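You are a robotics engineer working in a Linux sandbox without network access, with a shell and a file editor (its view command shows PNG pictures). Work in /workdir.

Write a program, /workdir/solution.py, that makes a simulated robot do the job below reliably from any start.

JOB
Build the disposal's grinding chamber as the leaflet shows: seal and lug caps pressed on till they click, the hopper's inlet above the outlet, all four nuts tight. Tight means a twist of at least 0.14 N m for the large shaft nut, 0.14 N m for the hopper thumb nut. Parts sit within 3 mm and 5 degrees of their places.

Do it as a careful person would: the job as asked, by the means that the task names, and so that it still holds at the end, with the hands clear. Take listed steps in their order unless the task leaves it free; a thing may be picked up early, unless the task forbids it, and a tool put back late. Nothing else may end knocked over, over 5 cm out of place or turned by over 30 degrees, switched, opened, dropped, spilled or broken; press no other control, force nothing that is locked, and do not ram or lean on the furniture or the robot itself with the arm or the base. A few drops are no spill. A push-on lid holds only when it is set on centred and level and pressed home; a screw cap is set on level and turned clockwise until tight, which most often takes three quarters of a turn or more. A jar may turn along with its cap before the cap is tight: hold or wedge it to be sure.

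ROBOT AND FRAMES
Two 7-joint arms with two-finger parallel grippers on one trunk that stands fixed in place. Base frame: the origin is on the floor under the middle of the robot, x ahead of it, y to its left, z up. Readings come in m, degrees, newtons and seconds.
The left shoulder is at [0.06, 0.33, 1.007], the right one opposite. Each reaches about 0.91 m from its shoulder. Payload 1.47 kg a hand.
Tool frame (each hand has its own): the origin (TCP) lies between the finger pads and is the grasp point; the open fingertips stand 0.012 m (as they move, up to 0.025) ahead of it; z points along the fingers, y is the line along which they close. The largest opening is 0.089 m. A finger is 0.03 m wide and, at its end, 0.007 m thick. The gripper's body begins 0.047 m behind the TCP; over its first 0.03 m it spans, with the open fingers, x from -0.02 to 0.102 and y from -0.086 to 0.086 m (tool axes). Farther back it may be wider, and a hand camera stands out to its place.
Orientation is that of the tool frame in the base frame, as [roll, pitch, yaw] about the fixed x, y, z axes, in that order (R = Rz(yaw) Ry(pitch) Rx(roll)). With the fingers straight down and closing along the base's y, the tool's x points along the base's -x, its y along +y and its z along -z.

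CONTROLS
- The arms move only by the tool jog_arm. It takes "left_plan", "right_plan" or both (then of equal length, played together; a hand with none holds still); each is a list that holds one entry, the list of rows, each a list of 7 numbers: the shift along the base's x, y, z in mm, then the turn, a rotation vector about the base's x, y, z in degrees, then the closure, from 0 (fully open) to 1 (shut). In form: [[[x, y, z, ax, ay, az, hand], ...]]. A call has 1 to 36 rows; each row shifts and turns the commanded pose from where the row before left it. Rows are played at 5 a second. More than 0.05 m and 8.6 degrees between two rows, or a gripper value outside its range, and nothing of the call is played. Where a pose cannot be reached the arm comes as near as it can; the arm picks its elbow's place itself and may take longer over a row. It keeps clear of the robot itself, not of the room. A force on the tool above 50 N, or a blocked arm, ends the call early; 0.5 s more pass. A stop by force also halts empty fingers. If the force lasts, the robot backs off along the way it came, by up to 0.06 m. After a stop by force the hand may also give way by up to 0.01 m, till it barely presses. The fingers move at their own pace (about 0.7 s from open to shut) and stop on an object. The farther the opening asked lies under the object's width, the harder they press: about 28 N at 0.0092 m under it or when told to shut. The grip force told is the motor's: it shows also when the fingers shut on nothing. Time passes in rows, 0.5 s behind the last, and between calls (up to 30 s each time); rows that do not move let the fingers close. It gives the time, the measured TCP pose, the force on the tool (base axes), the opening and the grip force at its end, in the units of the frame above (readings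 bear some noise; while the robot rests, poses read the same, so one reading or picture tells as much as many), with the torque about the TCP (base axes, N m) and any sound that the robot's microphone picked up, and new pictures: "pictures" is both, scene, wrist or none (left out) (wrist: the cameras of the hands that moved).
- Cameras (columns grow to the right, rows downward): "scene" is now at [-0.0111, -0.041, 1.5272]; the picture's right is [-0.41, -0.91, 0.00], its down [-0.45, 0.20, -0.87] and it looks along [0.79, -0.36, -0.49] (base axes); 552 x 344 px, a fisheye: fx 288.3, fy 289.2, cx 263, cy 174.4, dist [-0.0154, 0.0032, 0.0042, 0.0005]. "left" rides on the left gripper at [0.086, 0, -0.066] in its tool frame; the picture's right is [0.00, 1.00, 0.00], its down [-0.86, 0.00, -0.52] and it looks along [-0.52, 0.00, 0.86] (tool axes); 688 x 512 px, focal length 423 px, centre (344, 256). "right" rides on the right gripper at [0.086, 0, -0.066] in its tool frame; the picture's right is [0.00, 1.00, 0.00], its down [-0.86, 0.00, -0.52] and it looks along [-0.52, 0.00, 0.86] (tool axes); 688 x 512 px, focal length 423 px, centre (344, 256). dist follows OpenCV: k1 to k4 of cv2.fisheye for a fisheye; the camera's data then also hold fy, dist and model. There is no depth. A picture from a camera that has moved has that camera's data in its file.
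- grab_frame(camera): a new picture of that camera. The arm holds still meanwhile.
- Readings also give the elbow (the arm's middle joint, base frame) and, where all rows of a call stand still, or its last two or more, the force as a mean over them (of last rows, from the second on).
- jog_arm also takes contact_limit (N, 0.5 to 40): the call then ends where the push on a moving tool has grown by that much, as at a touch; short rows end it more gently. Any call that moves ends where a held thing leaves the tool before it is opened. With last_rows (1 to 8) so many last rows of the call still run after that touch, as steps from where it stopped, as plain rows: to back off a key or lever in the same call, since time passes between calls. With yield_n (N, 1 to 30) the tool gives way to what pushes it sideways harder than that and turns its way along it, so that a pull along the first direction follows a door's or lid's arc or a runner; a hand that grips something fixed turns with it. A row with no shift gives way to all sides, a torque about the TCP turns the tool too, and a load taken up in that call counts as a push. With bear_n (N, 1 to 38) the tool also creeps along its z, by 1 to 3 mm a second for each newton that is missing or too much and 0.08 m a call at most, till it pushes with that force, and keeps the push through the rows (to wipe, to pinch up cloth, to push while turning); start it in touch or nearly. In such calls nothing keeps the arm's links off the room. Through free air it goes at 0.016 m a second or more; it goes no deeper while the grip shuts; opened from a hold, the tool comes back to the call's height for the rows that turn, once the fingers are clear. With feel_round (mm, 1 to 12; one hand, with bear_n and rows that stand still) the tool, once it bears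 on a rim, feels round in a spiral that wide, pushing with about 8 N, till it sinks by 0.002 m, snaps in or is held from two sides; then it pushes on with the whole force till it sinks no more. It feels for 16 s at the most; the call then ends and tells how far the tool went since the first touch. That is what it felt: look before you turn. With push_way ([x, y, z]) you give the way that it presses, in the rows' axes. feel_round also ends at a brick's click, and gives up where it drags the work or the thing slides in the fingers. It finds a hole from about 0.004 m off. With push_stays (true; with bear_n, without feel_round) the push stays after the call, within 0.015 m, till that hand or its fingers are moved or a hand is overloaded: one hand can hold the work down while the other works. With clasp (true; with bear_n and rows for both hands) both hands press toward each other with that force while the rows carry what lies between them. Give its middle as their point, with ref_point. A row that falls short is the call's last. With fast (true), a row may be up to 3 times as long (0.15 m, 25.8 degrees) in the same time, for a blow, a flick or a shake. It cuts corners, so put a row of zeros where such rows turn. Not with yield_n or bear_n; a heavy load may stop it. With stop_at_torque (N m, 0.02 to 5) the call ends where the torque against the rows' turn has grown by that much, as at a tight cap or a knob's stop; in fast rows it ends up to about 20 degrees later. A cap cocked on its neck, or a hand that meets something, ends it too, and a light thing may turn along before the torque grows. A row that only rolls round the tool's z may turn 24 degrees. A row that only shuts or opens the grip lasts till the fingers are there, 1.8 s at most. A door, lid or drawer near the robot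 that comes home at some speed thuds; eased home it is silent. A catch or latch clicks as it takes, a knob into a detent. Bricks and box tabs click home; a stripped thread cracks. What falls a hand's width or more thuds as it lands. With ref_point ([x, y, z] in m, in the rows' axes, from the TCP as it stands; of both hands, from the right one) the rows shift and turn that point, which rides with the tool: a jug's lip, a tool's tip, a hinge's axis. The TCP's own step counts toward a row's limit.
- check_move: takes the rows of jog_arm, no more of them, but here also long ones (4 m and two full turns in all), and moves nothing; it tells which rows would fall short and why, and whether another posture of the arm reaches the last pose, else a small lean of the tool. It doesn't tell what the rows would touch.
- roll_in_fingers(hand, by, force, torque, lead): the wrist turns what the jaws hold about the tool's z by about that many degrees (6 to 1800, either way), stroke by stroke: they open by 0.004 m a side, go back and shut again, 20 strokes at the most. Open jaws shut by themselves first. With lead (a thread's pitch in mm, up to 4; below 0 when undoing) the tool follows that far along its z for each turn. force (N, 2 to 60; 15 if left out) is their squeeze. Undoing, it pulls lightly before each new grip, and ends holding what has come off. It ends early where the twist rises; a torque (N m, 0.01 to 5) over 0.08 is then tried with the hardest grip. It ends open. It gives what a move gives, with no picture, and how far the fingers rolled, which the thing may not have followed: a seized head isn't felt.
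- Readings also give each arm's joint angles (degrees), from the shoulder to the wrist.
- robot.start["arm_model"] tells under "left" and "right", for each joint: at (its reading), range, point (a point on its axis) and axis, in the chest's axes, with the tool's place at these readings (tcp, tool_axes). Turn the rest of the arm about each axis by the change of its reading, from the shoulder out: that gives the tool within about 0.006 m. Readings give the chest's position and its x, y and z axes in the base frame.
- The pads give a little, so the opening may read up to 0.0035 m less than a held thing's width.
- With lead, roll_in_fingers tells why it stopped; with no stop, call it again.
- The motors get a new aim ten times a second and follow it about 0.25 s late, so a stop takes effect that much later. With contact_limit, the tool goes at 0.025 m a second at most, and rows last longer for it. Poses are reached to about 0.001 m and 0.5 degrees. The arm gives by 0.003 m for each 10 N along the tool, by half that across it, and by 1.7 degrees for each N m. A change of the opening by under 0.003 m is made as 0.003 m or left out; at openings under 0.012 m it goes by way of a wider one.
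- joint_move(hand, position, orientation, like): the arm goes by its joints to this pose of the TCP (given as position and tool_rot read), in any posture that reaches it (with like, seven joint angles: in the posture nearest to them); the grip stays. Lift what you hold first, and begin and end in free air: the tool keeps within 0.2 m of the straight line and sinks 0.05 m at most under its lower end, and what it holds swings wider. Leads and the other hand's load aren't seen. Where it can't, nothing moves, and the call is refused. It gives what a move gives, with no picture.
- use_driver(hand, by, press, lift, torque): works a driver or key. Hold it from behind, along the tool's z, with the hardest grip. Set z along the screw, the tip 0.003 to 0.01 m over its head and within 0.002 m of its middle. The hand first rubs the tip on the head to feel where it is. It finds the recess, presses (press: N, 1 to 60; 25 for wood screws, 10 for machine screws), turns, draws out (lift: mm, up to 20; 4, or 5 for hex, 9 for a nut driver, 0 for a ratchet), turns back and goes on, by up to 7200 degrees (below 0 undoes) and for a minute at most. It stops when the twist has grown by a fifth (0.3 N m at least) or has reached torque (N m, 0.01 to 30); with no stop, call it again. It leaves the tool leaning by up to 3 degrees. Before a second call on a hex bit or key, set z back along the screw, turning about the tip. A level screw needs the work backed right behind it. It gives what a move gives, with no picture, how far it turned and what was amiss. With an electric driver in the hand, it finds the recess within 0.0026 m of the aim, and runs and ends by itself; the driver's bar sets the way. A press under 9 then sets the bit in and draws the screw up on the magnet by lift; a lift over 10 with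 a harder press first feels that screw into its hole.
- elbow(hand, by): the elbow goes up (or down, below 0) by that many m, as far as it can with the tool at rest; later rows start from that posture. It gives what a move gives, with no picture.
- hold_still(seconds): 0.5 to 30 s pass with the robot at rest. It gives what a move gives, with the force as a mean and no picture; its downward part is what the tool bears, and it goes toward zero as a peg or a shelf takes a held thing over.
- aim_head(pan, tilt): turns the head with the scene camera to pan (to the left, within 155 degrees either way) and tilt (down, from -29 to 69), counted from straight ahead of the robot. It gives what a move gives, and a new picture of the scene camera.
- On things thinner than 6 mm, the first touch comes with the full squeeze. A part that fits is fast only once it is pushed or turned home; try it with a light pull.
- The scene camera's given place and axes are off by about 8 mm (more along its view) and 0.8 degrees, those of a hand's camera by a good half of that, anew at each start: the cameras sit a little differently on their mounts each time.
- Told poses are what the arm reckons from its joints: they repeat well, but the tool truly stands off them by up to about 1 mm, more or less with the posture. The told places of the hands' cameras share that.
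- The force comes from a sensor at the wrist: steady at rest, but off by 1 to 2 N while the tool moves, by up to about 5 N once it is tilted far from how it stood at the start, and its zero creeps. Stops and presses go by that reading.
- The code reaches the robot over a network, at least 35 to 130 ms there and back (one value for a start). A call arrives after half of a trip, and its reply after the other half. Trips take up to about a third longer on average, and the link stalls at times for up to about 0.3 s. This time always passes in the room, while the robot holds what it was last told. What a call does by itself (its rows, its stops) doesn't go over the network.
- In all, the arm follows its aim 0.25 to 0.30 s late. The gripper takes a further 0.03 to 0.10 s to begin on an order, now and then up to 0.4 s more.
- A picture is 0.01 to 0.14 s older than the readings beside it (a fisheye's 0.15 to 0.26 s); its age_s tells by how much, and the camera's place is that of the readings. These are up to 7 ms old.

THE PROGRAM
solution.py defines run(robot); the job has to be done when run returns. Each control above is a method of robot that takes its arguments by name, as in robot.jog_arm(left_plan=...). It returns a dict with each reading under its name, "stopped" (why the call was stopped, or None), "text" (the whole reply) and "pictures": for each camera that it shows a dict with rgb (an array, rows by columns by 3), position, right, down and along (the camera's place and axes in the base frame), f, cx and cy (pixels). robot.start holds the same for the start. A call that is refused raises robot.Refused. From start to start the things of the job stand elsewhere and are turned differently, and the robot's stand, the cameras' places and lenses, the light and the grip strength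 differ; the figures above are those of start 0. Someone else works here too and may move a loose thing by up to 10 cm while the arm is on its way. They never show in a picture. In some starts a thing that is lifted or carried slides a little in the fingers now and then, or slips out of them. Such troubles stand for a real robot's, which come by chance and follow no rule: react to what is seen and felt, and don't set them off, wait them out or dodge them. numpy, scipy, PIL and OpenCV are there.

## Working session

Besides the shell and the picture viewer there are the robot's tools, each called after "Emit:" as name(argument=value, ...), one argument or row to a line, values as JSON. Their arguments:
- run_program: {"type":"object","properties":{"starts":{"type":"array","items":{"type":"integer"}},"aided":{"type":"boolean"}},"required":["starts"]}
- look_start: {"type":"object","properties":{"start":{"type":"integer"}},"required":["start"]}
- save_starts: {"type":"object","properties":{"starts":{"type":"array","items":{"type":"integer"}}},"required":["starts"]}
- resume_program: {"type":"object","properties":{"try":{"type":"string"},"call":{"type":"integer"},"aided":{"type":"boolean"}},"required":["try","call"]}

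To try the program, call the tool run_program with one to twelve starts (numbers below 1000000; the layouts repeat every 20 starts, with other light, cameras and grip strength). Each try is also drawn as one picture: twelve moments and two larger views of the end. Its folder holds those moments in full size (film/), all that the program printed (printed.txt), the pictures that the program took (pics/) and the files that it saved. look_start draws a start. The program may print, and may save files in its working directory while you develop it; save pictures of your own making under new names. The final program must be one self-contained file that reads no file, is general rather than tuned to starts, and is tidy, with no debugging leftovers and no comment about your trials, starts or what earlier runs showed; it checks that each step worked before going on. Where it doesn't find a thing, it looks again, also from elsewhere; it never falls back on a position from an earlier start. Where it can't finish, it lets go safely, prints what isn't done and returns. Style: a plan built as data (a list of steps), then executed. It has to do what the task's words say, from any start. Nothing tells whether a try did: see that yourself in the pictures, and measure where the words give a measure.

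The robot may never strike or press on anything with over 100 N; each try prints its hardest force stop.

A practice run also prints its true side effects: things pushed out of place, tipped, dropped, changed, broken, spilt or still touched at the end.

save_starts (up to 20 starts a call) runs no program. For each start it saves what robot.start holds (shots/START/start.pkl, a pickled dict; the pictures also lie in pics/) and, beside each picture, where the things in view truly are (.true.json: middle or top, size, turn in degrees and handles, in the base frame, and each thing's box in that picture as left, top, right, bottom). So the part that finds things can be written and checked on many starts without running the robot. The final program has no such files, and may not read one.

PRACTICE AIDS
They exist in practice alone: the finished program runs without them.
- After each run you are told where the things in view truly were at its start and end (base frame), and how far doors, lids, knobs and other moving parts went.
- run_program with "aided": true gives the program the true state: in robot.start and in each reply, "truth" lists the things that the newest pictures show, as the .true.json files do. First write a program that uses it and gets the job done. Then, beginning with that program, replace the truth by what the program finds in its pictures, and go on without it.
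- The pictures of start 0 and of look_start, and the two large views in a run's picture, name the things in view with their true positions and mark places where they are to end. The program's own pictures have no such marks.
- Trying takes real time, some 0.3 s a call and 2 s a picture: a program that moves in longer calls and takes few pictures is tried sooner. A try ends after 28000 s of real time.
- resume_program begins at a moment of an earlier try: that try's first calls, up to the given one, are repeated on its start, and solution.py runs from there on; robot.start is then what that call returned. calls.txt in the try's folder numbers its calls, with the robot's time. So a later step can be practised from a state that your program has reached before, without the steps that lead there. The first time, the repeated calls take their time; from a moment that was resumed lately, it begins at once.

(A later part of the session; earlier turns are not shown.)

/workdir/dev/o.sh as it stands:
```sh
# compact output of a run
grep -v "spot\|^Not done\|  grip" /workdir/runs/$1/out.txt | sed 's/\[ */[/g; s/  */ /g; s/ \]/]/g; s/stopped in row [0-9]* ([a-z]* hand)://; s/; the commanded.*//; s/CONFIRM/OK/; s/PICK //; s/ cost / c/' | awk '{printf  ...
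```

```bash
cd /workdir; for s in 1 3 5 9 10; do echo "=== $s"; sh dev/o.sh 023_start$s 420; done
```

```text
=== 1

#0@0 CAL right [2.55 0.97 6.31] [-0.21 -0.04 0.06] [444.77 -23.19 860.68] -93.5 0.88
#1@25 #2@28 CAL left [4.26 2.01 -3.52] [-0.15 -0.36 0.26] [374.86 305.24 751.83] -0.0 0.96
#3@64 #4@64 shaft seal right c0.3 lean 0 az 0 55.0; firm [-0.11 0.07 -0.] [0.1 -0.1 -0.] 0.88; firm [-0.31 -0.03 -0.] [0. -0.2 -0.] 0.92; firm [-0.31 -0.12 -0.] [-0. -0. -0.] 0.89; track motor [0.08 -0.26 0.14] 0.02 0.83; down [0.1 0.66 8.2] [-0.1 -0.1 0.]; press 0 True 9.6 [-7.9 -5. 21.7]; track motor [-0.24 0.2 0.03] -0.02 0.79; OK [0.21 0.17 0.85] 0.0 0.91
#5@99 shaft spacer right c0.0 lean 0 az 0 158.5; firm [-1.47 -0.22 -0.] [-0.1 -0.2 0.] 0.76; firm [0.08 0.2 -0.] [0. -0.2 -0.] 0.75; firm [0.2 -0.05 -0.] [-0. -0.1 -0.] 0.73; track motor [0.34 0.07 0.01] -0.0 0.82; down [-0.33 0.19 26.12] [-0.6 -0.2 -0.5]; again [-0.43 0.29 0.02] [-1.8 -1.5 3.9]; track motor [-0.21 -0.18 -0.06] 0.0 0.8; OK [-0.05 0.34 0.33] 0.0 0.85
#6@129 flywheel right c1.5 lean 0 az 60 201.4; firm [0.22 -0.17 0.] [-0. 0. -0.3] 0.88; firm [-0.57 -0.07 -0.] [-0.1 -0.2 -0.1] 0.9; firm [-0.3 -0.08 0.] [0.1 0.1 -0.] 0.89; track motor [0.05 -0.06 0.08] -0.0 0.84; down [-0.24 0.38 0.58] [-0.2 0.3 -2.4]; track motor [-0.07 -0.01 -0.05] 0.01 0.83; OK [-0.23 0.29 0.66] 0.2 0.88
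#7@158 shaft nut right c1.2 lean 0 az -15 243.3; firm [-0.47 0.21 0.] [0.1 0. -0.] 0.92; firm [-0.18 0.07 0.] [0.1 -0.1 -0.] 0.97; firm [0.26 -0.5 0.] [0.1 0.1 0.] 0.88; track motor [0.24 -0.07 -0.16] -0.08 0.79; down [0.11 -0.03 7.92] [-0.5 -0.2 0.4]
[0 M-0.03 F1 w26][228 M-0.04 F1 w26][456 M0.01 F3 w25][684 M-0.04 F1 w26][912 M-0.03 F1 w26][1140 M-0.03 F1 w25][1368 M-0.03 F1 w26][1596 M-0.03 F0 w26][1824 STOP M-0.15 F0 w25]{18 24 } stroke 114; track motor [0.08 0.05 -0.] 0.02 0.8; OK [0.02 0.3 0.52] 0.0 0.89
#8@201 swivel lug right c2.3 lean 0 az 88 363.6; firm [-0.83 -0.43 0.] [0. 0.1 -1.4] 0.79; firm [-0.25 0.1 -0.] [0. -0.1 -0.1] 0.81; firm [-0.21 0.04 -0.] [0. -0. 0.] 0.82; track flywheel [-0.2 0.01 0.91] 0.07 0.89; down [0.84 -0.23 -0.66] [-0.3 -0.3 0.6]; track flywheel [0.07 0.3 -0.18] -0.8 0.9; OK [0.16 -0.01 -0.57] 0.6 0.85
#9@230 swivel lug right c2.7 lean 0 az 88 402.2; firm [0.09 -0.26 -0.] [-0. 0. -0.2] 0.83; firm [-0.01 -0.5 0.] [0. 0. -0.3] 0.86; firm [0.35 0.47 0.] [0. 0. -0.1] 0.85; track flywheel [0.56 -0.03 0.35] 0.07 0.91; down [0.51 -0.17 -0.61] [-0.3 0.1 0.4]; track flywheel [-0.35 0.08 -0.1] 0.2 0.93; OK [0.3 -0.14 -0.22] -0.5 0.88
#10@259 lug cap right c1.0 lean 0 az 0 439.5; firm [-1.65 -0.35 -0.] [0. -0. 0.] 0.87; firm [0.07 0.32 0.] [0. -0. 0.] 0.9; firm [0.48 -0.04 -0.] [0. -0. -0.] 0.91; track flywheel [-0.16 -0.01 -0.14] 0.0 0.92; down [0.25 -0.14 3.06] [-0.6 -1.1 -0.5]; press 0 True -0.5 [-0.1 -2.6 1.1]; track flywheel [0.18 -0.62 -0.02] -1.67 0.91; OK [0.03 0.33 0.4] -0.0 0.94
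#11@289 lug cap right c1.0 lean 0 az -15 480.6; firm [-0.51 0.01 -0.] [0. -0. -0.] 0.78; firm [0.16 0.39 0.] [0. -0. -0.] 0.86; firm [0.18 -0.47 -0.] [0. -0.1 -0.] 0.92; track flywheel [0.03 -0.13 0.22] 0.01 0.94; down [0.26 -0.2 -0.31] [-0.9 -0.3 1.]; press 0 True -0.0 [-0.9 -0.3 2.3]; track flywheel [0.09 0.62 0.12] 1.75 0.94; OK [0.02 0.25 0.27] 0.0 0.88
#12@319 track motor [-0.3 0.32 0.07] 0.02 0.9; track flywheel [0.15 -0.04 -0.44] -0.04 0.95; askew [-0.2 0.5 -0.7]
#13@323 grind ring right c3.6 lean 0 az 15 526.6; firm [-0.25 0.21 -0.] [-0.2 -0.1 -0.] 0.93; firm [0.31 0.49 0.] [-0.5 0. -0.] 0.75; firm [0.44 0.5 0.] [-0.4 0.2 -0.] 0.66; track motor [0.16 -0.16 0.09] -0.01 0.86; down [0.37 0.1 1.37] [-0.5 0.1 -2.2]; again [0.42 0.16 1.46] [-1. 0. -2.]; track motor [-0.17 -0.04 -0.21] 0.02 0.83; OK [0.49 -0.09 0.25] 0.0 0.9
#14@352 body gasket left c6.6 lean 0 az -15 109.8; firm [0.06 0.11 0.] [0.2 -0.3 -0.] 0.73; firm [-0.38 -0.04 -0.] [-0. -0.1 -0.] 0.72; firm [-0.25 -0.45 -0.] [-0. -0.1 -0.] 0.72; track grind ring [0.8 0.75 0.98] 0.0 0.93; down [-0.05 0.56 33.17] [0.3 0.1 -0.1]; track grind ring [-0.03 -0.09 0.02] 0.0 0.95; OK [0.3 -0.68 -0.86] -0.0 0.96
#15@382 track motor [0.75 0.58 0.78] 0.16 0.91
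hopper left c6.4 lean 0 az -32 614.6; firm [0.43 -0.6 -0.01] [0.2 0.3 -0.4] 0.88; firm [0.14 0.25 0.] [0. 0. 0.] 0.88; firm [-0.16 0.08 -0.] [0. -0.1 -0.] 0.75; down [-0.06 -0.09 0.21] [0.4 0.2 -1.8]; track motor [0.07 0.23 0.02] 0.07 0.8; OK [0.64 -0.46 0.18] 0.1 0.87
#16@414 track motor [-0.55 -0.86 -0.42] -0.15 0.87
thumb nut right c1.9 lean 0 az 15 665.9; firm [-0.86 -0.02 -0.] [-0. -0. -0.] 0.88; firm [0.23 0.11 0.] [-0. -0. -0.] 0.88; firm [0.14 0.09 0.] [-0. -0.1 -0.] 0.88; down [-0.21 -0.09 5.91] [-0.4 0.3 0.3]
[0 M-0.05 F1 w22][204 M-0.04 F1 w22][408 M-0.03 F1 w21][612 M-0.04 F1 w22][816 M-0.04 F1 w22][1020 M-0.04 F1 w21][1224 M-0.04 F1 w22][1428 M-0.03 F1 w22][1632 M-0.04 F1 w22][1836 M-0.02 F0 w22][2040 STOP M-0.15 F1 w21]{6 2 17 20 } stroke 68; track motor [-0.33 0.37 -0.32] -0.08 0.87; OK [0.35 0.07 0.55] 0.0 0.94
#17@467 track motor [0.28 -0.45 -0.05] 0.02 0.76
thumb nut right c8.6 lean 0 az 0 826.8; firm [0.21 0.1 -0.] [0. -0. 0.] 0.92; firm [0.2 0.05 -0.] [0. -0.1 -0.] 0.93; firm [0.23 -0.59 -0.] [-0. -0.1 -0.] 0.89; down [0.37 -0.5 6.12] [0.4 0.5 0.5]
[0 M0.01 F4 w22][152 M-0.03 F1 w21][304 M0.01 F3 w21][456 M-0.03 F3 w21][608 M0.01 F3 w22][760 M-0.02 F1 w22][912 M-0.03 F1 w22][1064 M-0.03 F3 w21][1216 M-0.03 F1 w22][1368 M-0.03 F1 w22][1520 M-0.03 F1 w22][1672 M-0.03 F1 w22][1824 M0.01 F3 w21][1976 STOP M-0.10 F2 w21]{12 17 20 } stroke 76; track motor [-0.07 -0.34 -0.13] 0.1 0.71; OK [-0.35 0.37 0.79] 0.0 0.93
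#18@521 track motor [-0.31 0.72 0.05] -0.0 0.91
thumb nut right c8.2 lean 0 az -30 992.0; firm [-0.1 -0.08 -0.] [0.1 -0. 0.] 0.91; firm [-0.16 0.25 -0.] [0.1 -0.1 0.] 0.89; firm [0.28 0.29 0.] [0.1 -0.1 -0.] 0.98; down [0.2 0.36 5.83] [-0.6 -0.1 -0.1]
[0 M0.02 F2 w22][144 M0.02 F2 w22][288 M0.02 F2 w22][432 M0.01 F1 w22][576 M0.01 F2 w22][720 M-0.02 F1 w22][864 M-0.02 F1 w22][1008 M-0.02 F1 w22][1152 M0.02 F2 w22][1296 M-0.02 F1 w22][1440 M0.02 F2 w22][1584 M-0.02 F1 w22][1728 M-0.02 F1 w22][1872 M0.01 F1 w22][2016 STOP M0.03 F1 w22]{5 6 6 13 11 14 11 10 5 0 9 18 19 25 } stroke 48; track motor [0.29 -0.16 0.28] -0.15 0.55; OK [-0.14 -0.21 0.55] 0.0 0.98
#19@587 RETURN [-0.1 0. -0.] -93.6
#20@587 The grinding chamber is built.

=== 3

#0@0 CAL right [-1.91 5.08 -0.71] [-0.04 -0.44 0.01] [677.46 -69.08 860.47] -94.62 0.81
#1@25 #2@31 CAL left [-0.91 0.56 -1.83] [-0.08 -0.06 0.32] [641.86 256.82 753.36] -0.0 0.91
#3@67 DRAW [-68. -15. 0.] 7.999998315371272; track motor [-0.06 0.19 -0.09] -0.03 0.76; pulled [13.7 3.5 0.3] 12.3; motor [-65.6 -15. 1.] -94.4
#4@83 shaft seal right c0.4 lean 0 az 0 139.7; firm [0.43 0.57 -0.] [0.1 0.3 -0.] 0.83; firm [-0.21 -0.14 0.] [-0. 0. 0.] 0.86; firm [-0.45 0.19 0.] [-0. -0.1 -0.] 0.85; track motor [0.12 0.07 -0.81] -0.01 0.77; down [0.52 0.1 1.36] [0.2 0. 0.7]; press 0 True 9.4 [-0.2 0.5 0.5]; track motor [0.15 0.4 -0.26] 0.01 0.75; OK [0.05 -0.03 0.52] 0.0 0.9
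#5@116 shaft spacer right c0.2 lean 0 az 15 194.8; firm [-0. 0.59 0.] [0. -0.1 -0.] 0.77; firm [-0.37 -0.21 -0.] [0. -0. 0.] 0.73; firm [-0.39 -0.1 -0.] [0. -0.2 -0.] 0.69; track motor [-0.21 -0.31 0.18] -0.03 0.8; down [-0.12 0.32 -0.16] [-0.2 0. 0.4]; track motor [-0.02 0.02 -0.14] 0.02 0.78; OK [-0.19 0.22 -0.01] -0.0 0.83
#6@145 flywheel right c13.4 lean 10 az -59 235.1; firm [0.78 0.14 0.13] [0.2 -0.1 -0.] 0.82; firm [0.05 0.19 0.01] [-0. -0.1 0.1] 0.83; firm [0.04 0.15 0.01] [-0.1 0.1 -0.] 0.81; track motor [0.06 -0.21 0.06] 0.0 0.84; down [0.61 0.09 0.64] [0.1 0. -2.]; track motor [-0.06 -0.18 0.24] -0.02 0.82; OK [0.47 0.16 0.69] 0.0 0.9
#7@174 shaft nut right c1.3 lean 0 az 0 275.7; firm [0.33 0.63 -0.01] [-0. 0. -0.] 0.91; firm [-0.11 0.06 -0.] [-0. 0. -0.] 0.88; firm [-0.64 -0.47 -0.] [-0.1 0. 0.] 0.86; track motor [0.06 0.64 -0.29] -0.02 0.76; down [0.2 0. 7.62] [-0.1 0.1 0.4]
[0 M-0.02 F0 w26][228 M-0.05 F3 w25][456 M-0.04 F0 w26][684 M-0.04 F0 w26][912 M-0.02 F0 w25][1140 M-0.03 F0 w26][1368 M-0.05 F0 w26][1596 M-0.05 F1 w25][1824 STOP M-0.19 F0 w25]{6 20 23 } stroke 114; track motor [-0.17 -0.07 0.15] 0.02 0.77; OK [0.09 0.25 0.22] -0.0 0.84
#8@218 swivel lug right c2.5 lean 0 az 91 400.1; firm [-0.14 -0.11 -0.] [-0. -0. 0.2] 0.76; firm [0.37 -0.06 -0.] [-0. -0.1 -0.4] 0.73; firm [0.48 0.1 -0.] [-0. -0. 0.7] 0.77; track flywheel [0.09 -0.07 0.54] -0.06 0.81; down [0.06 0.12 -0.32] [-0.7 -0.4 3.2]; track flywheel [-0.14 0.11 0.1] 0.06 0.87; OK [-0.08 -0.18 -0.35] 0.4 0.88
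#9@247 swivel lug right c2.8 lean 0 az 92 436.7; firm [-0.19 0.01 0.] [-0. 0.1 -0.2] 0.78; firm [0.61 0.03 -0.] [-0. 0. 0.4] 0.74; firm [0.51 0.08 -0.] [0. 0.1 -0.3] 0.74; track flywheel [0.27 -0.18 -0.03] -0.06 0.81; down [0.32 -0.07 -1.01] [-0.3 -0.5 2.5]; track flywheel [-0.3 0.23 -0.17] 0.27 0.87; OK [0.03 -0.17 -1.27] -0.9 0.8
#10@276 lug cap right c1.2 lean 0 az 0 472.9; firm [-0.12 0.72 -0.] [-0. 0.1 -0.] 0.8; firm [-0.11 -0.19 0.] [-0.1 0.1 0.] 0.76; firm [-0.12 -0.61 0.] [-0.1 -0. 0.] 0.78; track flywheel [0.22 0.17 0.34] 0.02 0.85; down [0.87 0.12 0.37] [-0.1 -0.2 0.8]; press 0 True 0.7 [-0.6 -0.3 1.3]; track flywheel [-0.27 -0.96 -0.12] -1.72 0.83; OK [0.13 0.48 0.54] -0.0 0.89
#11@306 lug cap right c1.2 lean 0 az 0 511.8; firm [-0.74 0.64 0.] [0. 0.1 -0.] 0.81; firm [0.13 -0.13 0.] [0. 0. -0.] 0.88; firm [-0.1 -0.61 -0.] [-0.1 -0. -0.] 0.86; track flywheel [0.2 0.24 -0.02] -0.03 0.86; down [0.12 0.01 0.34] [-0.5 0.1 1.3]; press 0 True 0.2 [-0.6 0.2 2.3]; track flywheel [0.1 0.72 0.23] 1.49 0.87; OK [0.03 0.27 0.19] 0.0 0.8
#12@336 track motor [0.32 -0.28 0.19] -0.01 0.81; track flywheel [-0.29 -0.06 -0.06] 0.03 0.93; askew [-0. 0.4 -0.7]
#13@340 grind ring right c4.1 lean 0 az 30 558.5; firm [0.04 -0.26 0.] [0.2 -0.1 -0.] 0.69; firm [-0.09 0.01 -0.] [0.3 -0.1 0.] 0.72; firm [0.18 -0.89 -0.01] [0.4 -0.2 -0.] 0.67; track motor [-0.23 0.33 -0.25] 0.04 0.76; down [0.09 0.42 0.98] [0. -0.1 -1.7]; track motor [-0.01 0.01 0.22] -0.03 0.79; OK [-0.19 0.17 -0.09] -0.0 0.71
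#14@368 body gasket left c6.8 lean 0 az -15 116.2; firm [0.26 -0.17 -0.] [-0.4 0.1 0.] 0.67; firm [0.16 -0.25 0.] [-0. 0. -0.] 0.68; firm [-0.2 -0.21 -0.] [-0.1 0.1 -0.] 0.52; track grind ring [0.9 3.15 1.57] -0.0 0.7; down [0.09 0.09 31.96] [0.3 -0.4 -0.1]; track grind ring [0.3 -0.47 0.72] -0.0 0.76; OK [-0.36 -0.55 -1.03] -0.0 0.87
#15@398 track motor [0.54 2.6 1.87] 0.36 0.77
hopper left c16.8 lean 10 az -6 644.0; firm [-0.81 -0.77 -0.15] [0. -0.2 -0.] 0.8; firm [-0.09 -0.14 -0.01] [0.1 0.1 -0.] 0.72; firm [0.53 0.22 0.1] [0. 0. -0.] 0.68; down [0.41 -0.33 -0.1] [-0.6 -0.2 -2.]; track motor [0.15 0.18 0.04] 0.04 0.63; OK [0.32 -0.28 0.32] -0.1 0.79
#16@430 track motor [-0.16 -2.77 -1.19] -0.22 0.65
thumb nut right c3.0 lean 0 az 15 693.6; firm [0.52 0.49 -0.] [0. 0.1 -0.] 0.74; firm [-0.14 0.1 -0.] [-0. 0.1 -0.] 0.77; firm [-0.18 -0.24 0.] [-0. 0. 0.] 0.76; down [-0.03 -0.19 6.] [-0.3 -0.1 0.1]
[0 M-0.04 F2 w22][204 M-0.05 F2 w22][408 M-0.04 F1 w21][612 M-0.05 F0 w22][816 M-0.06 F1 w22][1020 M-0.06 F1 w22][1224 M-0.05 F0 w22][1428 M-0.06 F0 w22][1632 M-0.05 F1 w22][1836 M-0.05 F0 w22][2040 STOP M-0.08 F1 w21]{12 14 19 22 } stroke 68; track motor [-0.39 0.14 -0.46] -0.03 0.79; OK [0.62 -0.14 0.61] 0.0 0.89
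#17@483 track motor [-0.15 -0.52 -0.47] -0.12 0.75
thumb nut right c4.1 lean 0 az 0 853.3; firm [-1.21 0.51 0.] [0.1 -0.1 -0.] 0.85; firm [0.53 0.46 0.] [0.1 0. -0.] 0.86; firm [-0.1 -1.05 -0.] [-0. -0. -0.] 0.74; down [0.34 -0.08 5.74] [-0.3 -0.1 0.3]
[0 M-0.03 F3 w22][144 M-0.02 F3 w22][288 M-0.02 F3 w22][432 M-0.02 F1 w22][576 M-0.05 F2 w22][720 M-0.05 F3 w22][864 M-0.04 F3 w22][1008 M-0.06 F3 w22][1152 M-0.05 F1 w22][1296 M-0.06 F1 w22][1440 M-0.03 F0 w22][1584 M-0.06 F3 w22][1728 M-0.05 F0 w22][1872 M-0.05 F1 w22][2016 STOP M-0.13 F1 w21]{20 } stroke 72; track motor [-0.07 0.09 -0.12] -0.05 0.71; OK [-0.43 0.24 0.67] 0.0 0.84
#18@536 track motor [0.03 0.15 0.] 0.11 0.81
thumb nut right c2.4 lean 0 az 0 1024.1; firm [-0.43 0.64 -0.] [0. -0. 0.] 0.86; firm [0.21 -0.15 0.] [-0. 0. -0.] 0.86; firm [1.07 -0.43 -0.] [-0.1 -0.1 0.] 0.79; down [-0.14 -0.58 6.41] [0.2 -0.4 0.5]
[0 M-0.04 F1 w22][156 M-0.04 F1 w21][312 M-0.06 F2 w22][468 M-0.05 F3 w22][624 M-0.06 F1 w21][780 M-0.07 F1 w22][936 M-0.06 F0 w22][1092 M-0.05 F0 w21][1248 M-0.05 F1 w22][1404 M-0.06 F1 w22][1560 M-0.06 F1 w21][1716 M-0.06 F0 w22][1872 M-0.06 F1 w22][2028 STOP M-0.05 F1 w22]{2 3 6 8 10 10 15 15 13 20 } stroke 52; track motor [-0.24 -0.18 0.05] -0.01 0.48; OK [0.01 -0.63 0.77] 0.0 0.89
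#19@597 RETURN [65.9 14.9 0.] -94.3; lean 65.0 [inf inf 7. inf inf inf inf]; touch [-4.6 -1.5 0.]; pushed [-21.8 -4.8 7.7]
Stopped while pushing the motor back to its place:  the held thing left the tool

=== 5

#0@0 CAL right [-0.95 1.93 -1.79] [-0.46 -0.5 -0.32] [618.06 -117.4 860.33] -7.93 0.86
#1@25 #2@31 CAL left [1.92 0.24 2.55] [0.02 0.05 0.14] [621.23 194.22 751.32] 0.0 0.93
#3@67 #4@67 shaft seal right c0.3 lean 0 az 0 57.1; firm [-0.91 -0.57 0.] [-0.1 -0.1 0.] 0.86; firm [0.3 0.26 -0.] [-0.1 0. -0.] 0.9; firm [0.81 0.42 0.] [-0.1 0.1 -0.] 0.9; track motor [-0.27 -0.23 -0.47] 0.04 0.82; down [0.43 0.42 1.77] [0.6 0.2 0.5]; press 0 True 10.4 [0.7 -0.5 0.4]; track motor [0.34 0.09 0.44] -0.02 0.81; OK [0.15 0.06 0.68] 0.0 0.93
#5@102 shaft spacer right c0.2 lean 0 az 0 156.5; firm [-0.16 -0.03 0.] [0. -0.1 0.] 0.74; firm [-0.38 0. -0.] [0. -0. 0.] 0.74; firm [-0.4 -0.34 -0.] [0. -0.1 -0.] 0.69; track motor [-0.52 -0.13 -0.32] 0.0 0.83; down [0.03 0.33 26.23] [0.5 0.5 0.]; again [0.15 0.29 0.52] [-1. -0.2 4.5]; track motor [0.23 0.23 0.03] -0.01 0.79; OK [-0.13 0.07 -0.03] -0.0 0.79
#6@132 flywheel right c11.3 lean 10 az -55 197.4; firm [0.44 -0. 0.08] [-0.2 -0.5 0.3] 0.9
While fitting a flywheel:  the held thing left the tool
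flywheel right c15.0 lean 10 az -52 252.3; firm [0.4 -0.34 0.07] [0.1 -0.2 -0.] 0.85; firm [-0.4 0.04 -0.07] [0.1 -0.1 -0.1] 0.86; firm [0.07 -0.26 0.02] [-0.1 0.2 0.] 0.87; track motor [-0.1 -0.2 -0.49] 0.04 0.86; down [-0.32 0.05 0.63] [-0.1 0.7 -1.7]; track motor [-0.08 -0.01 -0.25] 0.0 0.87; OK [-0.16 -0.08 0.71] 0.2 0.83
#7@189 shaft nut right c1.2 lean 0 az 0 293.7; firm [0.5 -0.29 0.] [-0. -0.1 -0.] 0.91; firm [-0.44 -0.07 -0.] [0. -0.1 0.] 0.94; firm [0.22 0.11 0.] [0. -0. 0.] 0.97; track motor [-0.23 -0.03 -0.13] -0.08 0.75; down [0.26 -0.02 7.64] [0.3 0.4 -0.1]
[0 M-0.02 F1 w26][228 M-0.02 F1 w25][456 M-0.02 F1 w26][684 M0.01 F1 w26][912 M-0.02 F1 w25][1140 M-0.02 F1 w26][1368 M0.03 F4 w26][1596 M-0.02 F1 w25][1824 STOP M-0.19 F1 w25]{19 20 20 22 } stroke 114; track motor [0.16 -0.13 0.1] 0.04 0.79; OK [-0.02 0.4 0.48] -0.0 0.81
#8@234 swivel lug right c2.7 lean 0 az -86 416.1; firm [-0.25 0. 0.] [0. -0.1 0.2] 0.86; firm [0.01 0.16 0.] [0. -0. -0.3] 0.87; firm [-0.1 -0.39 0.] [-0.1 -0. -0.2] 0.88; track flywheel [-0.03 0.13 0.72] 0.05 0.93; down [0.13 -0.12 -0.26] [-0.4 0.7 0.9]; track flywheel [0.19 0.09 -0.13] -0.08 0.92; OK [-0.14 -0.14 -0.82] 0.0 0.96
#9@263 swivel lug right c2.5 lean 0 az -86 453.9; firm [0.2 0.06 0.] [0. -0.1 0.3] 0.86; firm [-0.09 0.11 -0.] [0. -0.1 -0.3] 0.87; firm [0.38 -0.44 0.] [-0.1 -0.1 -0.1] 0.82; track flywheel [-0.04 -0.22 -0.1] 0.05 0.93; down [0.52 -0.09 -0.36] [0. 0.9 0.8]; track flywheel [0.03 -0.03 0.34] -0.01 0.89; OK [0.16 -0.17 -0.52] -0.2 0.82
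< truncated lines 75-91 >
... F1 w22][384 M0.03 F4 w22][480 M-0.02 F1 w21][576 M-0.02 F1 w22][672 M-0.02 F1 w22][768 M0.01 F1 w21][864 M-0.01 F1 w22][960 M-0.01 F1 w22][1056 M0.01 F1 w21][1152 M-0.02 F1 w22][1248 M-0.01 F1 w22][1344 M0.00 F3 w21][1440 M-0.02 F1 w22][1536 M-0.01 F1 w22][1632 M0.01 F2 w21][1728 M-0.01 F1 w22][1824 M0.01 F1 w22][1920 M-0.02 F1 w21][2016 M-0.02 F1 w22][
#18@639 track motor [0.34 0.55 -0.38] 0.3 0.84
thumb nut right c2.4 lean 0 az -15 1349.1; firm [0.58 -0.51 -0.] [0.1 -0.1 -0.] 0.85; firm [-0.01 0.35 0.] [0.1 0. 0.] 0.85; firm [-0.19 0.46 0.] [0. -0.1 -0.] 0.91; down [-0.16 -0.63 6.24] [0.9 0. -1.1]
[0 M-0.02 F1 w22][204 M-0.01 F1 w22][408 M-0.01 F1 w22][612 M-0.01 F1 w22][816 M-0.01 F1 w21][1020 M0.00 F2 w22][1224 M0.04 F1 w22][1428 M-0.01 F1 w21][1632 M-0.01 F1 w22][1836 M0.00 F2 w22][2040 STOP M-0.04 F2 w21]{1 11 18 19 25 } stroke 68; track motor [-0.13 -0.28 0.05] -0.03 0.8; OK [0.22 -0.16 0.3] -0.0 0.94
#19@692 RETURN [0.2 0.1 0.] -7.9
#20@692 The grinding chamber is built.

=== 9

#0@0 CAL right [1.57 4.82 -4.56] [0.12 0.09 0.06] [730.98 -108.17 860.28] -85.22 0.87
#1@25 #2@31 CAL left [3.02 -1.48 1.02] [0.48 0.39 0.65] [644.53 192.43 752.73] 0.0 0.94
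#3@70 DRAW [-115. -7. 0.] 7.999997849579472; track motor [0.16 0.01 -0.19] 0.04 0.83; pulled [12.6 -1.8 0.] 12.4; motor [-107.8 -9.4 0.7] -94.1
#4@86 shaft seal right c0.2 lean 0 az 0 146.3; firm [0.01 0.23 -0.] [-0. -0.4 0.] 0.85; firm [-0.2 -0.06 -0.] [-0.1 -0.1 0.] 0.89; firm [-0.34 -0.34 -0.] [-0.1 -0.1 0.] 0.94; track motor [-0.02 -0.03 -0.61] 0.04 0.83; down [0.49 -0.1 1.65] [0.4 0.4 0.6]; press 0 True 9.4 [-1. -1.1 2.7]; track motor [0.13 -0.16 0.07] 0.01 0.81; OK [0.17 0.03 0.7] 0.0 0.94
#5@119 shaft spacer right c0.1 lean 0 az 0 202.3; firm [-0.3 0.25 -0.] [-0. -0.1 0.] 0.76; firm [0.05 0.03 -0.] [-0. -0. 0.] 0.78; firm [-0.2 -0.13 -0.] [0. -0. 0.] 0.71; track motor [-0.11 0.1 -0.09] -0.03 0.84; down [0.15 0. 0.24] [-0.7 0. 3.6]; track motor [0.21 -0.15 0.13] 0.03 0.81; OK [0.18 -0.13 0.26] 0.0 0.89
#6@148 flywheel right c24.4 lean 20 az -39 241.2; firm [-0.06 0.62 -0.03] [-0.3 -0.1 -0.2] 0.95; firm [0.23 0.09 0.08] [-0.1 0.2 -0.1] 0.94; firm [0.2 -0.48 0.08] [-0.2 0.1 -0.1] 0.94; track motor [0.22 0.31 -0.13] 0.01 0.89; down [0.09 -0.23 1.14] [0.2 0.4 -1.6]; again [0.09 -0.23 1.14] [0.5 0.8 -2.]; track motor [-0.12 -0.26 0.] -0.02 0.89; OK [0.13 -0.19 0.73] 0.2 0.95
#7@178 shaft nut right c1.2 lean 0 az 0 283.6; firm [0.72 0.41 -0.] [0. -0.1 0.] 0.91; firm [-0.19 -0.26 -0.] [-0. -0.1 -0.] 0.91; firm [-0.31 -0.55 -0.] [0. 0. 0.] 0.91; track motor [-0.15 -0.21 0.11] 0.02 0.83; down [0.06 -0.01 7.46] [0.3 0.3 -0.1]
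[0 M0.02 F3 w26][228 M0.02 F2 w25][456 M-0.03 F1 w26][684 M0.01 F3 w26][912 M0.00 F2 w25][1140 M-0.01 F3 w26][1368 M-0.03 F1 w26][1596 M-0.03 F1 w25][1824 STOP M-0.18 F1 w25]{18 23 } stroke 114; track motor [-0.11 0.2 -0.01] -0.02 0.83; OK [0.22 0.32 0.45] -0.0 0.9
#8@221 swivel lug right c2.8 lean 0 az 95 407.7; firm [-0.01 -0.12 0.] [0. 0.1 -0.3] 0.83; firm [0.35 -0.18 -0.] [0. 0.1 -0.1] 0.8; firm [0.3 -0.01 -0.] [0. 0.1 0.1] 0.82; track flywheel [0.16 -0.06 0.71] 0.05 0.85; down [-0.26 0.63 -0.62] [0.4 0. 3.1]; track flywheel [-0.04 -0.12 -0.05] -0.06 0.86; OK [-0.25 -0.05 -0.61] -0.1 0.88
#9@250 swivel lug right c3.1 lean 0 az 96 445.3; firm [-0.43 0.14 0.] [-0. 0.1 0.] 0.77; firm [-0.2 -0.12 0.] [0. 0. 0.3] 0.81; firm [-0.1 -0.11 -0.] [0. 0.1 -0.3] 0.82; track flywheel [-0.2 0.23 -0.12] -0.02 0.86; down [0.54 -0.04 -0.12] [0.6 -0.1 1.1]; track flywheel [0.05 -0.15 0.08] -0.15 0.91; OK [0.13 -0.27 -0.73] 0.4 0.87
#10@279 lug cap right c1.2 lean 0 az 0 484.2; firm [-1.25 0.33 -0.01] [0. 0. 0.] 0.86; firm [0.12 -0.05 0.] [0. 0. 0.] 0.9; firm [0.39 -0.48 -0.] [-0. -0. -0.] 0.79; track flywheel [0.15 0.35 -0.09] 0.04 0.89; down [0.21 0.69 0.18] [0.9 -0.5 1.1]; press 0 True 0.9 [0.7 -0.5 1.1]; track flywheel [0.14 -0.63 0.05] -1.78 0.87; OK [0.12 0.28 0.34] 0.0 0.89
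#11@309 lug cap right c1.4 lean 0 az 0 524.9; firm [-1.15 0.1 -0.] [0.1 0. -0.] 0.85; firm [-0.32 -0.03 0.] [0.1 -0.1 0.] 0.88; firm [-0.36 -0.24 -0.] [0.1 -0. -0.] 0.9; track flywheel [-0.25 0.01 0.04] -0.05 0.89; down [0.46 -0.59 -0.29] [0.6 -0.6 2.7]; press 0 True 0.8 [2.2 -0.2 1.8]; track flywheel [-0.21 0.89 -0.1] 2.05 0.9; OK [0.1 0.24 0.35] 0.0 0.84
#12@339 track motor [0.22 0.13 0.23] -0.0 0.89; track flywheel [0.03 -0.05 0.07] -0.03 0.94; askew [0.3 0.5 0.5]
#13@343 grind ring right c4.3 lean 0 az 60 571.7; firm [-0.96 -0.12 -0.] [0.1 -0.2 0.] 0.74; firm [0.5 -0.23 -0.] [0.5 -0.1 -0.] 0.85; firm [0.51 -0.51 -0.] [0.2 -0.1 0.] 0.89; track motor [-0.17 0.07 -0.45] 0.03 0.82; down [0.52 -0.29 0.76] [1.2 -0.6 -1.8]; track motor [0.13 -0.28 0.13] -0.04 0.86; OK [0.57 -0.29 0.13] -0.0 0.85
#14@371 body gasket left c7.4 lean 0 az -15 120.2; firm [-0.68 -0.54 0.] [-0. 0.1 0.] 0.77; firm [-0.16 0.32 0.] [0. -0. -0.] 0.76; firm [-0.73 0.6 0.] [-0.1 0.1 -0.] 0.7; track grind ring [0.03 3.1 0.28] -0.0 0.7; down [-0.13 -0.58 33.16] [0. -0.5 0.6]; track grind ring [-0.14 0.13 0.22] 0.0 0.59; OK [-1. -0.61 0.68] 0.0 0.93
#15@401 track motor [-0.17 2.25 1.23] 0.22 0.88
hopper left c21.5 lean 15 az -13 660.3
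While fitting a hopper: the hopper is not between the fingers.; track motor [-0.35 1.96 0.85] 0.24 0.86
hopper left c21.5 lean 15 az -13 725.7
While fitting a hopper: the hopper is not between the fingers.; track motor [-0.25 1.94 1.03] 0.28 0.88
hopper left c21.5 lean 15 az -13 789.0
While fitting a hopper: the hopper is not between the fingers.; track motor [-0.29 1.69 0.9] 0.18 0.87
hopper left c21.5 lean 15 az -13 857.4; firm [-0.07 -1. -0.03] [0.2 -0. 0.2] 0.8; firm [0.4 0.01 0.11] [0. 0.2 0.] 0.76; firm [0.44 -0.2 0.12] [-0. -0. -0.] 0.79; down [0.53 -0.35 0.04] [-0.7 -0.8 -1.3]; track motor [-0.08 -0.08 0.19] 0.06 0.52; OK [0.28 -0.66 0.15] 0.1 0.81
#16@514 track motor [0.62 -2.02 -1.2] -0.13 0.79
thumb nut right c4.2 lean 0 az 0 907.4; firm [0.27 0.02 -0.] [0.1 0.1 -0.] 0.91; firm [-0.1 0.2 -0.] [0.1 0. -0.] 0.91; firm [-0.41 0.21 -0.] [0.1 -0.1 -0.] 0.93; down [-0.33 -0.27 5.77] [1.5 -0.5 0.5]
[0 M-0.01 F2 w21][204 M-0.03 F2 w22][408 M-0.02 F2 w22][612 M0.02 F1 w21][816 M0.00 F2 w22][1020 M-0.02 F2 w22][1224 M-0.01 F1 w21][1428 M0.01 F2 w22][1632 M-0.01 F1 w22][1836 M0.03 F3 w22][2040 STOP M0.01 F2 w27]{17 10 5 7 -1 9 13 19 25 } stroke 68; track motor [0.42 -0.04 0.21] -0.03 0.57; OK [0.44 -0.01 0.37] 0.0 0.87
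#17@572 track motor [-0.3 -0.25 -0.62] -0.05 0.85
thumb nut right c4.2 lean 0 az 0 1071.2; firm [0.86 0.3 0.] [0. 0. 0.] 0.92; firm [0.11 -0.32 -0.] [0. -0. -0.] 0.91; firm [0.1 -0.54 0.] [0. 0. -0.] 0.85; down [-0.01 0.33 6.34] [1.6 -0.6 -0.1]
[0 M0.01 F4 w22][144 M0.02 F4 w22][288 M0.01 F2 w22][432 M0.02 F2 w22][576 M0.02 F2 w22][720 M-0.02 F1 w22][864 M-0.01 F0 w22][1008 M-0.01 F2 w21][1152 M-0.02 F3 w21][1296 M-0.02 F3 w21][1440 M-0.02 F1 w21][1584 M0.01 F2 w21][1728 M0.01 F3 w21][1872 M-0.01 F2 w21][2016 STOP M-0.09 F3 w21]{13 17 11 9 7 3 5 17 17 21 } stroke 72; track motor [-0.13 0.14 0.03] 0.03 0.56; OK [-0.28 0.1 0.59] 0.0 0.94
#18@634 track motor [0.13 -0. -0.11] -0.03 0.87
thumb nut right c2.9 lean 0 az -15 1251.9; firm [-0.31 0.28 -0.] [-0. 0. 0.] 0.83; firm [-0.06 -0.15 0.] [-0. -0. 0.] 0.84; firm [0.01 -0.24 0.] [-0. -0.1 0.] 0.91; down [-0.08 0.42 6.08] [1.4 -0.9 -0.3]
[0 M-0.02 F3 w22][168 M0.02 F2 w22][336 M-0.02 F1 w21][504 M0.02 F2 w22][672 M0.02 F3 w22][840 M-0.02 F1 w21][1008 M0.02 F2 w22][1176 M0.01 F4 w22][1344 M-0.03 F1 w21][1512 M0.01 F4 w22][1680 M0.02 F2 w22][1848 M0.01 F2 w21][2016 STOP M-0.09 F1 w21]{7 4 16 18 25 } stroke 56; track motor [-0.1 -0.09 -0.2] -0.02 0.8; OK [-0.17 -0.52 0.79] 0.0 0.93
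#19@689 RETURN [107.4 9.8 0.] -94.0; lean 65.0 [inf inf 22. inf inf inf inf]; touch [-5.8 -1.4 0.1]; pushed [-14.8 -1.6 2.1]
RETURN [4.7 -1.7 0.] -93.9
#20@700 The grinding chamber is built.

=== 10

#0@0 CAL right [-2.11 6.45 -0.84] [0.5 0.04 -0.02] [687.03 -77.28 860.83] -96.52 0.84
#1@25 #2@28 CAL left [-1.87 2.64 5.46] [-0.15 0.24 0.47] [619.55 230.12 752.03] 0.0 0.92
#3@64 DRAW [-73. -15. 0.] 7.999997450430101; track motor [0.13 0.24 0.27] -0.03 0.81; pulled [11.6 3. 0.3] 12.200000000000001; motor [-70.5 -16.9 0.9] -97.1
#4@80 shaft seal right c0.5 lean 0 az 0 137.7; firm [-0.33 0.16 -0.] [-0.1 -0.1 -0.] 0.82; firm [0.01 -0.21 0.] [-0.1 0. -0.] 0.9; firm [0.17 -0.03 0.] [-0. -0.1 0.] 0.89; track motor [0.15 0.24 -0.66] -0.06 0.82; down [0.02 0.05 1.64] [0.2 0. 0.7]; press 0 True 9.9 [0.7 1.4 1.1]; track motor [-0.08 -0.3 0.25] 0.0 0.8; OK [0.05 0.07 0.6] -0.0 0.88
#5@113 shaft spacer right c0.2 lean 0 az 15 193.8; firm [0.54 0.17 0.] [-0.1 -0.1 -0.] 0.71; firm [-0.31 0.12 -0.] [-0.1 -0. -0.] 0.7; firm [0.11 0.36 -0.] [-0.1 -0. 0.] 0.61; track motor [0.1 0.15 -0.31] -0.02 0.84; down [0.61 0.08 -0.71] [0.2 0.1 1.]; track motor [-0.04 0.04 0.18] 0.02 0.79; OK [0.03 0.27 0.34] 0.0 0.86
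#6@142 flywheel right c8.3 lean 5 az -62 232.5; firm [-0.18 0.06 -0.02] [-0.4 -0.2 0.1] 0.87; firm [0.09 0.01 0.01] [-0.1 0. 0.1] 0.88; firm [-0.07 -0.18 -0.01] [-0. -0.1 -0.] 0.89; track motor [0.1 0.1 0.33] 0.02 0.81; down [0.48 0.27 0.37] [0.1 0.3 -1.7]; track motor [-0.37 0.15 -0.39] 0.01 0.82; OK [0.51 -0.04 0.48] 0.0 0.92
#7@171 shaft nut right c1.3 lean 0 az 0 273.6; firm [0.32 0.42 -0.] [-0. 0. 0.] 0.91; firm [0.1 -0.22 -0.] [-0.1 0. 0.] 0.91; firm [-0.01 0.02 0.] [0. 0.1 0.] 0.89; track motor [0.53 -0.25 -0.08] -0.03 0.83; down [-0. 0.64 7.94] [0. 0.3 0.2]
[0 M0.02 F2 w25][228 M-0.03 F3 w25][456 M0.01 F3 w26][684 M0.02 F3 w26][912 M0.00 F2 w25][1140 M-0.01 F3 w26][1368 M-0.02 F1 w26][1596 M0.01 F1 w25][1824 STOP M-0.15 F1 w25]{12 16 20 } stroke 114; track motor [-0.09 -0.01 0.14] 0.02 0.84; OK [-0.09 0.32 0.19] -0.0 0.88
#8@215 swivel lug right c5.8 lean 0 az -94 395.6; firm [-0.32 -0.17 -0.] [-0. -0.1 -0.1] 0.86; firm [-0.32 0.32 -0.] [-0. -0.2 -0.3] 0.87; firm [0.5 0.01 0.] [0.1 -0. 0.9] 0.79; track flywheel [-0.33 0.1 0.66] 0.0 0.85; down [0.04 0.03 -0.36] [-0.7 -0.3 3.5]; track flywheel [0.15 0.15 0.16] -0.18 0.89; OK [-0.19 0.32 -0.94] 0.8 0.97
#9@244 swivel lug right c2.5 lean 0 az 82 433.8; firm [0.39 0.16 -0.] [0. 0. -0.3] 0.78; firm [-0.28 -0.28 0.] [-0. 0. -0.] 0.83; firm [-0.1 0.07 0.] [0.1 0.1 0.1] 0.82; track flywheel [0.08 -0.33 -0.15] 0.0 0.85; down [0.7 0.77 -0.5] [-0.5 -0.8 3.]; track flywheel [0.19 0.39 -0.1] 1.17 0.89; OK [-0. -0.08 -1.07] -1.0 0.82
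#10@273 lug cap right c1.2 lean 0 az 0 474.1; firm [-0.5 -0.18 0.] [-0. 0.1 -0.] 0.81; firm [0.14 0.59 0.] [0. 0.1 -0.] 0.9; firm [-0.65 0.27 0.] [-0.1 -0. 0.] 0.84; track flywheel [-0.34 -0.1 0.21] -0.05 0.87; down [0.43 0.2 0.4] [0.4 -0.3 0.7]; press 0 True -0.0 [0.3 -0.6 1.1]; track flywheel [-0.16 -0.47 -0.12] -1.53 0.87; OK [-0.01 0.45 0.5] -0.0 0.9
#11@303 lug cap right c1.1 lean 0 az 0 513.4; firm [-1.46 0.34 -0.] [0. 0. 0.] 0.86; firm [0.27 -0.29 0.] [0. -0. 0.] 0.92; firm [-0.18 -0.37 0.] [0. -0. -0.] 0.91; track flywheel [-0.15 0.04 -0.01] 0.07 0.89; down [-0.4 -0.24 1.44] [0.3 0. 0.1]; press 0 True 0.2 [0.4 0.2 2.3]; track flywheel [0.12 0.93 0.04] 0.93 0.88; OK [0.04 0.32 0.26] -0.0 0.85
#12@333 track motor [-0.13 0.26 0.44] -0.0 0.88; track flywheel [0.12 -0.16 0.05] 0.07 0.94; askew [0.5 1.2 -0.5]
#13@337 grind ring right c3.5 lean 0 az 15 558.7; firm [-0.01 0.07 -0.] [-0.1 0.3 0.] 0.82; firm [0.09 -0.47 0.] [0.7 0.1 -0.] 0.58; firm [-0.12 -0.46 0.] [0.3 -0.1 -0.] 0.69; track motor [0.13 -0.42 0.03] -0.02 0.82; down [0.08 0.11 0.88] [0.3 0. -1.9]; track motor [-0.02 0.12 -0.24] -0.0 0.84; OK [0.56 -0.36 0.13] -0.0 0.83
#14@365 body gasket left c7.1 lean 0 az -15 114.1; firm [-0.23 -0.27 -0.] [0.1 -0.2 -0.] 0.75; firm [0.27 0.12 0.] [0. -0.1 0.] 0.72; firm [0.41 0.69 0.] [-0.1 0.2 -0.] 0.69; track grind ring [-1.33 1.92 0.33] -0.0 0.88; down [0.18 -0.3 32.31] [-0.1 -0.2 0.9]; track grind ring [-0.13 0.18 0.19] -0.0 0.9; OK [-0.99 0.49 -0.77] -0.0 0.97
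#15@395 track motor [-1.54 1.6 0.36] 0.32 0.88
hopper left c16.3 lean 10 az -10 646.1
While fitting a hopper: the hopper is not between the fingers.; track motor [-1.33 1.97 0.6] 0.32 0.88
hopper left c16.3 lean 10 az -10 713.4
While fitting a hopper: the hopper is not between the fingers.; track motor [-0.96 1.95 0.49] 0.26 0.86
hopper left c16.3 lean 10 az -10 780.2
While fitting a hopper: the hopper is not between the fingers.; track motor [-1.29 1.81 0.38] 0.32 0.87
hopper left c16.3 lean 10 az -10 841.1
While fitting a hopper: the hopper is not between the fingers.; track motor [-1.33 1.85 0.36] 0.33 0.89
hopper left c16.3 lean 10 az -10 910.1; firm [-0.08 -0.52 -0.02] [0. 0.2 0.3] 0.78; firm [0.15 0.1 0.03] [-0. -0. 0.] 0.83; firm [0.17 0.13 0.03] [0. 0.1 0.] 0.78; down [-0.07 0. -0.08] [-0.3 0.2 -2.2]; track motor [0.19 -0.03 0.14] -0.13 0.62; OK [-0.08 -0.09 0.19] 0.2 0.82
#16@535 track motor [0.8 -1.45 -1.11] -0.24 0.72
thumb nut right c5.3 lean 0 az 15 959.9; firm [0.25 0.41 -0.] [-0.1 -0.1 0.] 0.78; firm [0.45 -0.6 -0.] [-0. 0. -0.] 0.9; firm [-0.15 -0.15 -0.] [-0. -0.1 0.] 0.77; down [-0.18 0.06 6.18] [0.9 0.4 0.4]
[0 M-0.02 F0 w21][144 M-0.01 F0 w21][288 M-0.03 F2 w21][432 M-0.02 F1 w21][576 M-0.03 F1 w21][720 M-0.04 F2 w21][864 M-0.01 F0 w21][1008 M0.00 F1 w21][1152 M-0.03 F1 w21][1296 M-0.03 F2 w21][1440 M-0.03 F2 w21][1584 M-0.02 F0 w21][1728 M0.00 F3 w21][1872 M-0.03 F1 w21][2016 STOP M-0.04 F1 w21]{12 12 16 21 } stroke 72; track motor [0.03 0.25 -0.17] 0.1 0.79; OK [0.64 0.05 1.03] 0.0 0.88
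#17@592 track motor [0.64 -0.33 0.29] 0.01 0.81
thumb nut right c8.8 lean 0 az 0 1130.1; firm [-0.59 0.04 -0.] [-0.1 -0.1 0.] 0.86; firm [0.15 0.49 -0.] [0. -0. -0.] 0.9; firm [-0.34 -0.28 0.01] [-0.1 -0. 0.] 0.83; down [0.11 -0. 6.17] [0.6 -0.4 -0.5]
[0 M-0.04 F1 w22][144 M-0.03 F1 w22][288 M0.01 F3 w22][432 M-0.04 F1 w22][576 M-0.03 F1 w22][720 M-0.04 F1 w22][864 M0.00 F1 w22][1008 M-0.03 F1 w22][1152 M-0.04 F1 w22][1296 M-0.01 F1 w22][1440 M0.00 F3 w22][1584 M-0.03 F1 w22][1728 M-0.03 F1 w22][1872 M-0.03 F1 w22][2016 STOP M-0.14 F1 w21]{19 21 } stroke 72; track motor [-0.18 0.07 0.08] -0.03 0.74; OK [-0.33 0.31 0.6] 0.0 0.87
#18@646 track motor [0.04 0.04 -0.05] 0.03 0.86
thumb nut right c5.8 lean 0 az 0 1304.0; firm [-0.35 0.15 -0.] [-0. -0. 0.] 0.87; firm [0.16 0.11 -0.] [-0. -0. 0.] 0.9; firm [0.03 -0.43 -0.] [-0. -0.1 -0.] 0.78; down [0.1 -0.17 6.17] [0.3 0.2 0.]
[0 M0.02 F2 w22][156 M-0.03 F0 w22][312 M0.02 F2 w22][468 M-0.01 F1 w22][624 M-0.02 F2 w22][780 M-0.03 F1 w22][936 M-0.03 F1 w22][1092 M-0.02 F1 w22][1248 M-0.03 F0 w22][1404 M0.01 F3 w22][1560 M-0.03 F2 w22][1716 M0.02 F2 w21][1872 M-0.02 F1 w22][2028 STOP M-0.07 F1 w21]{10 17 17 16 25 } stroke 52; track motor [-0.09 0.13 -0.34] -0.04 0.84; OK [-0.16 -0.47 0.82] 0.0 0.92
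#19@702 RETURN [70.3 16.5 0.] -97.1; lean 65.0 [inf inf 7. inf inf inf inf]; touch [-4.8 -1.5 0.4]
Stopped while pushing the motor back to its place:  the force on the tool passed its limit at 50 N (the readings are from after the stop)
```

```bash
cd /workdir/dev; python3 calls.py 023_start10 702 720; python3 calls.py 023_start3 597 620;  python3 calls.py 023_start9 689 700; ls ../runs/023_start10 ../runs/023_start10/film; tail -3 ../runs/023_start10/calls.txt | cut -c1-400
```

```text
703 1491 jog_a r 1 [0. 0. 0. 0. 0. 0.]  -> [ 560.3 -167.6  932. ] az-107 w26.3 F [ 0.6 -0.3 -0.5] M-0.01 
704 1493 jog_a r 6 [  0.    0.  111.5   0.    0.    0. ]  -> [ 559.9 -167.7 1043.8] az-107 w26.3 F [ 0.4 -0.1 -0.5] M-0.01 
705 1496 joint r    -> [ 480.3 -123.1 1042.5] az14 w26.3 F [ 3.2  1.3 -2.9] M-0.06 
706 1499 jog_a r 11 [  -9.2   -4.8 -237.5    0.1    0.    -0. ]  -> [ 471.1 -127.7  804.5] az13 w26.3 F [ 2.9  0.8 -2.7] M0.00 
707 1503 jog_a r 20 [77.8 18.1  0.5 -0.  -0.  -0.2] {'contact_limit': 4.0} -> [ 529.5 -114.5  805.4] az13 w26.3 F [ 2.7  0.7 -2.5] M-0.01 stopped in row 17 (right hand): the force on the tool changed by as much as was asked; the commanded pose now 
708 1505 jog_a r 20 [75.2 17.6  0.   0.   0.   0. ]  -> [ 539.8 -110.1  804. ] az13 w23.0 F [ 2.   0.6 -2.2] M-0.03 stopped in row 9 (right hand): the force on the tool passed its limit at 50 N (the readings are from after the
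598 1214 jog_a r 1 [0. 0. 0. 0. 0. 0.]  -> [ 560.8 -158.7  931.4] az-122 w26.4 F [ 0.  -0.1  0.6] M-0.02 
599 1215 jog_a r 6 [  0.    0.  112.1   0.    0.    0. ]  -> [ 560.4 -159.  1043.2] az-122 w26.4 F [ 0.4 -0.2  0.4] M-0.03 
600 1219 joint r    -> [ 465.8 -117.2 1042.4] az12 w26.4 F [1.1 0.4 1.1] M-0.05 
601 1222 jog_a r 11 [  -0.1    0.1 -237.4   -0.2   -0.     0. ]  -> [ 465.1 -116.5  804.9] az12 w26.4 F [1.  1.  0.8] M-0.12 
602 1226 jog_a r 21 [78.6 17.1  0.1 -0.2 -0.  -0.1] {'contact_limit': 4.0} -> [ 524.5 -104.2  805. ] az13 w26.1 F [0.5 0.3 0.7] M-0.06 stopped in row 18 (right hand): the force on the tool changed by as much as was asked; the commanded pose now 
603 1230 jog_a r 19 [70.8 16.1  0.   0.   0.   0. ]  -> [582.2 -88.5 802.7] az13 w23.1 F [-21.8  -4.8   7.7] M-0.09 
604 1231 jog_a r 6 [-63.4 -14.4   0.    0.    0.    0. ]  -> [565.1 -96.3 805.2] az13 w26.4 F [0.9 0.6 0.9] M-0.07 stopped in row 3 (right hand): the held thing left the tool; the commanded pose is now the measured one
690 1428 jog_a r 1 [0. 0. 0. 0. 0. 0.]  -> [ 571.4 -194.4  931.9] az-106 w26.4 F [ 1.  -1.2 -0.2] M0.00 
691 1430 jog_a r 6 [  0.    0.  111.3   0.    0.    0. ]  -> [ 571.3 -195.  1043.2] az-106 w26.4 F [ 1.  -1.3 -0.5] M-0.01 
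692 1433 joint r    -> [ 474.2 -131.7 1041.8] az6 w26.4 F [ 1.1 -1.1  0. ] M0.18 
693 1436 jog_a r 11 [   0.4    0.1 -237.1    0.2    0.2    0.2]  -> [ 474.6 -131.2  805. ] az5 w26.4 F [ 0.7 -1.1 -0.4] M0.17 
694 1440 jog_a r 20 [79.6  6.9 -0.3 -0.1 -0.3 -0.4] {'contact_limit': 4.0} -> [ 533.5 -127.1  804.8] az4 w26.4 F [ 0.2 -1.2  0.1] M0.18 stopped in row 17 (right hand): the force on the tool changed by as much as was asked; the commanded pose now 
695 1446 jog_a r 29 [112.4  10.3   0.    0.    0.    0. ]  -> [ 637.1 -112.8  802.1] az5 w25.7 F [-14.8  -1.6   2.1] M0.15 
696 1448 jog_a r 6 [-64.7  -5.9   0.    0.    0.    0. ]  -> [ 582.1 -121.9  804.5] az4 w27.3 F [ 1.1 -0.7 -0.1] M0.10 
697 1451 jog_a r 11 [  0.    0.  237.9   0.    0.    0. ]  -> [ 582.2 -121.7 1042.3] az4 w27.3 F [ 1.2 -1.1 -0.5] M0.16 
698 1454 joint r    -> [ 686.1 -122.5 1093.6] az19 w27.3 F [ 1.1 -1.6 -0.3] M0.13 
../runs/023_start10:
calls.txt
film
film.png
log.pkl
out.txt
pics
printed.txt
solution.py

../runs/023_start10/film:
00_0s.png
01_45s.png
02_100s.png
03_157s.png
04_220s.png
05_342s.png
06_479s.png
07_741s.png
08_900s.png
09_1058s.png
10_1303s.png
11_1505s.png
706 1499.0 s jog_arm
707 1503.0 s jog_arm
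708 1505.3 s jog_arm
```

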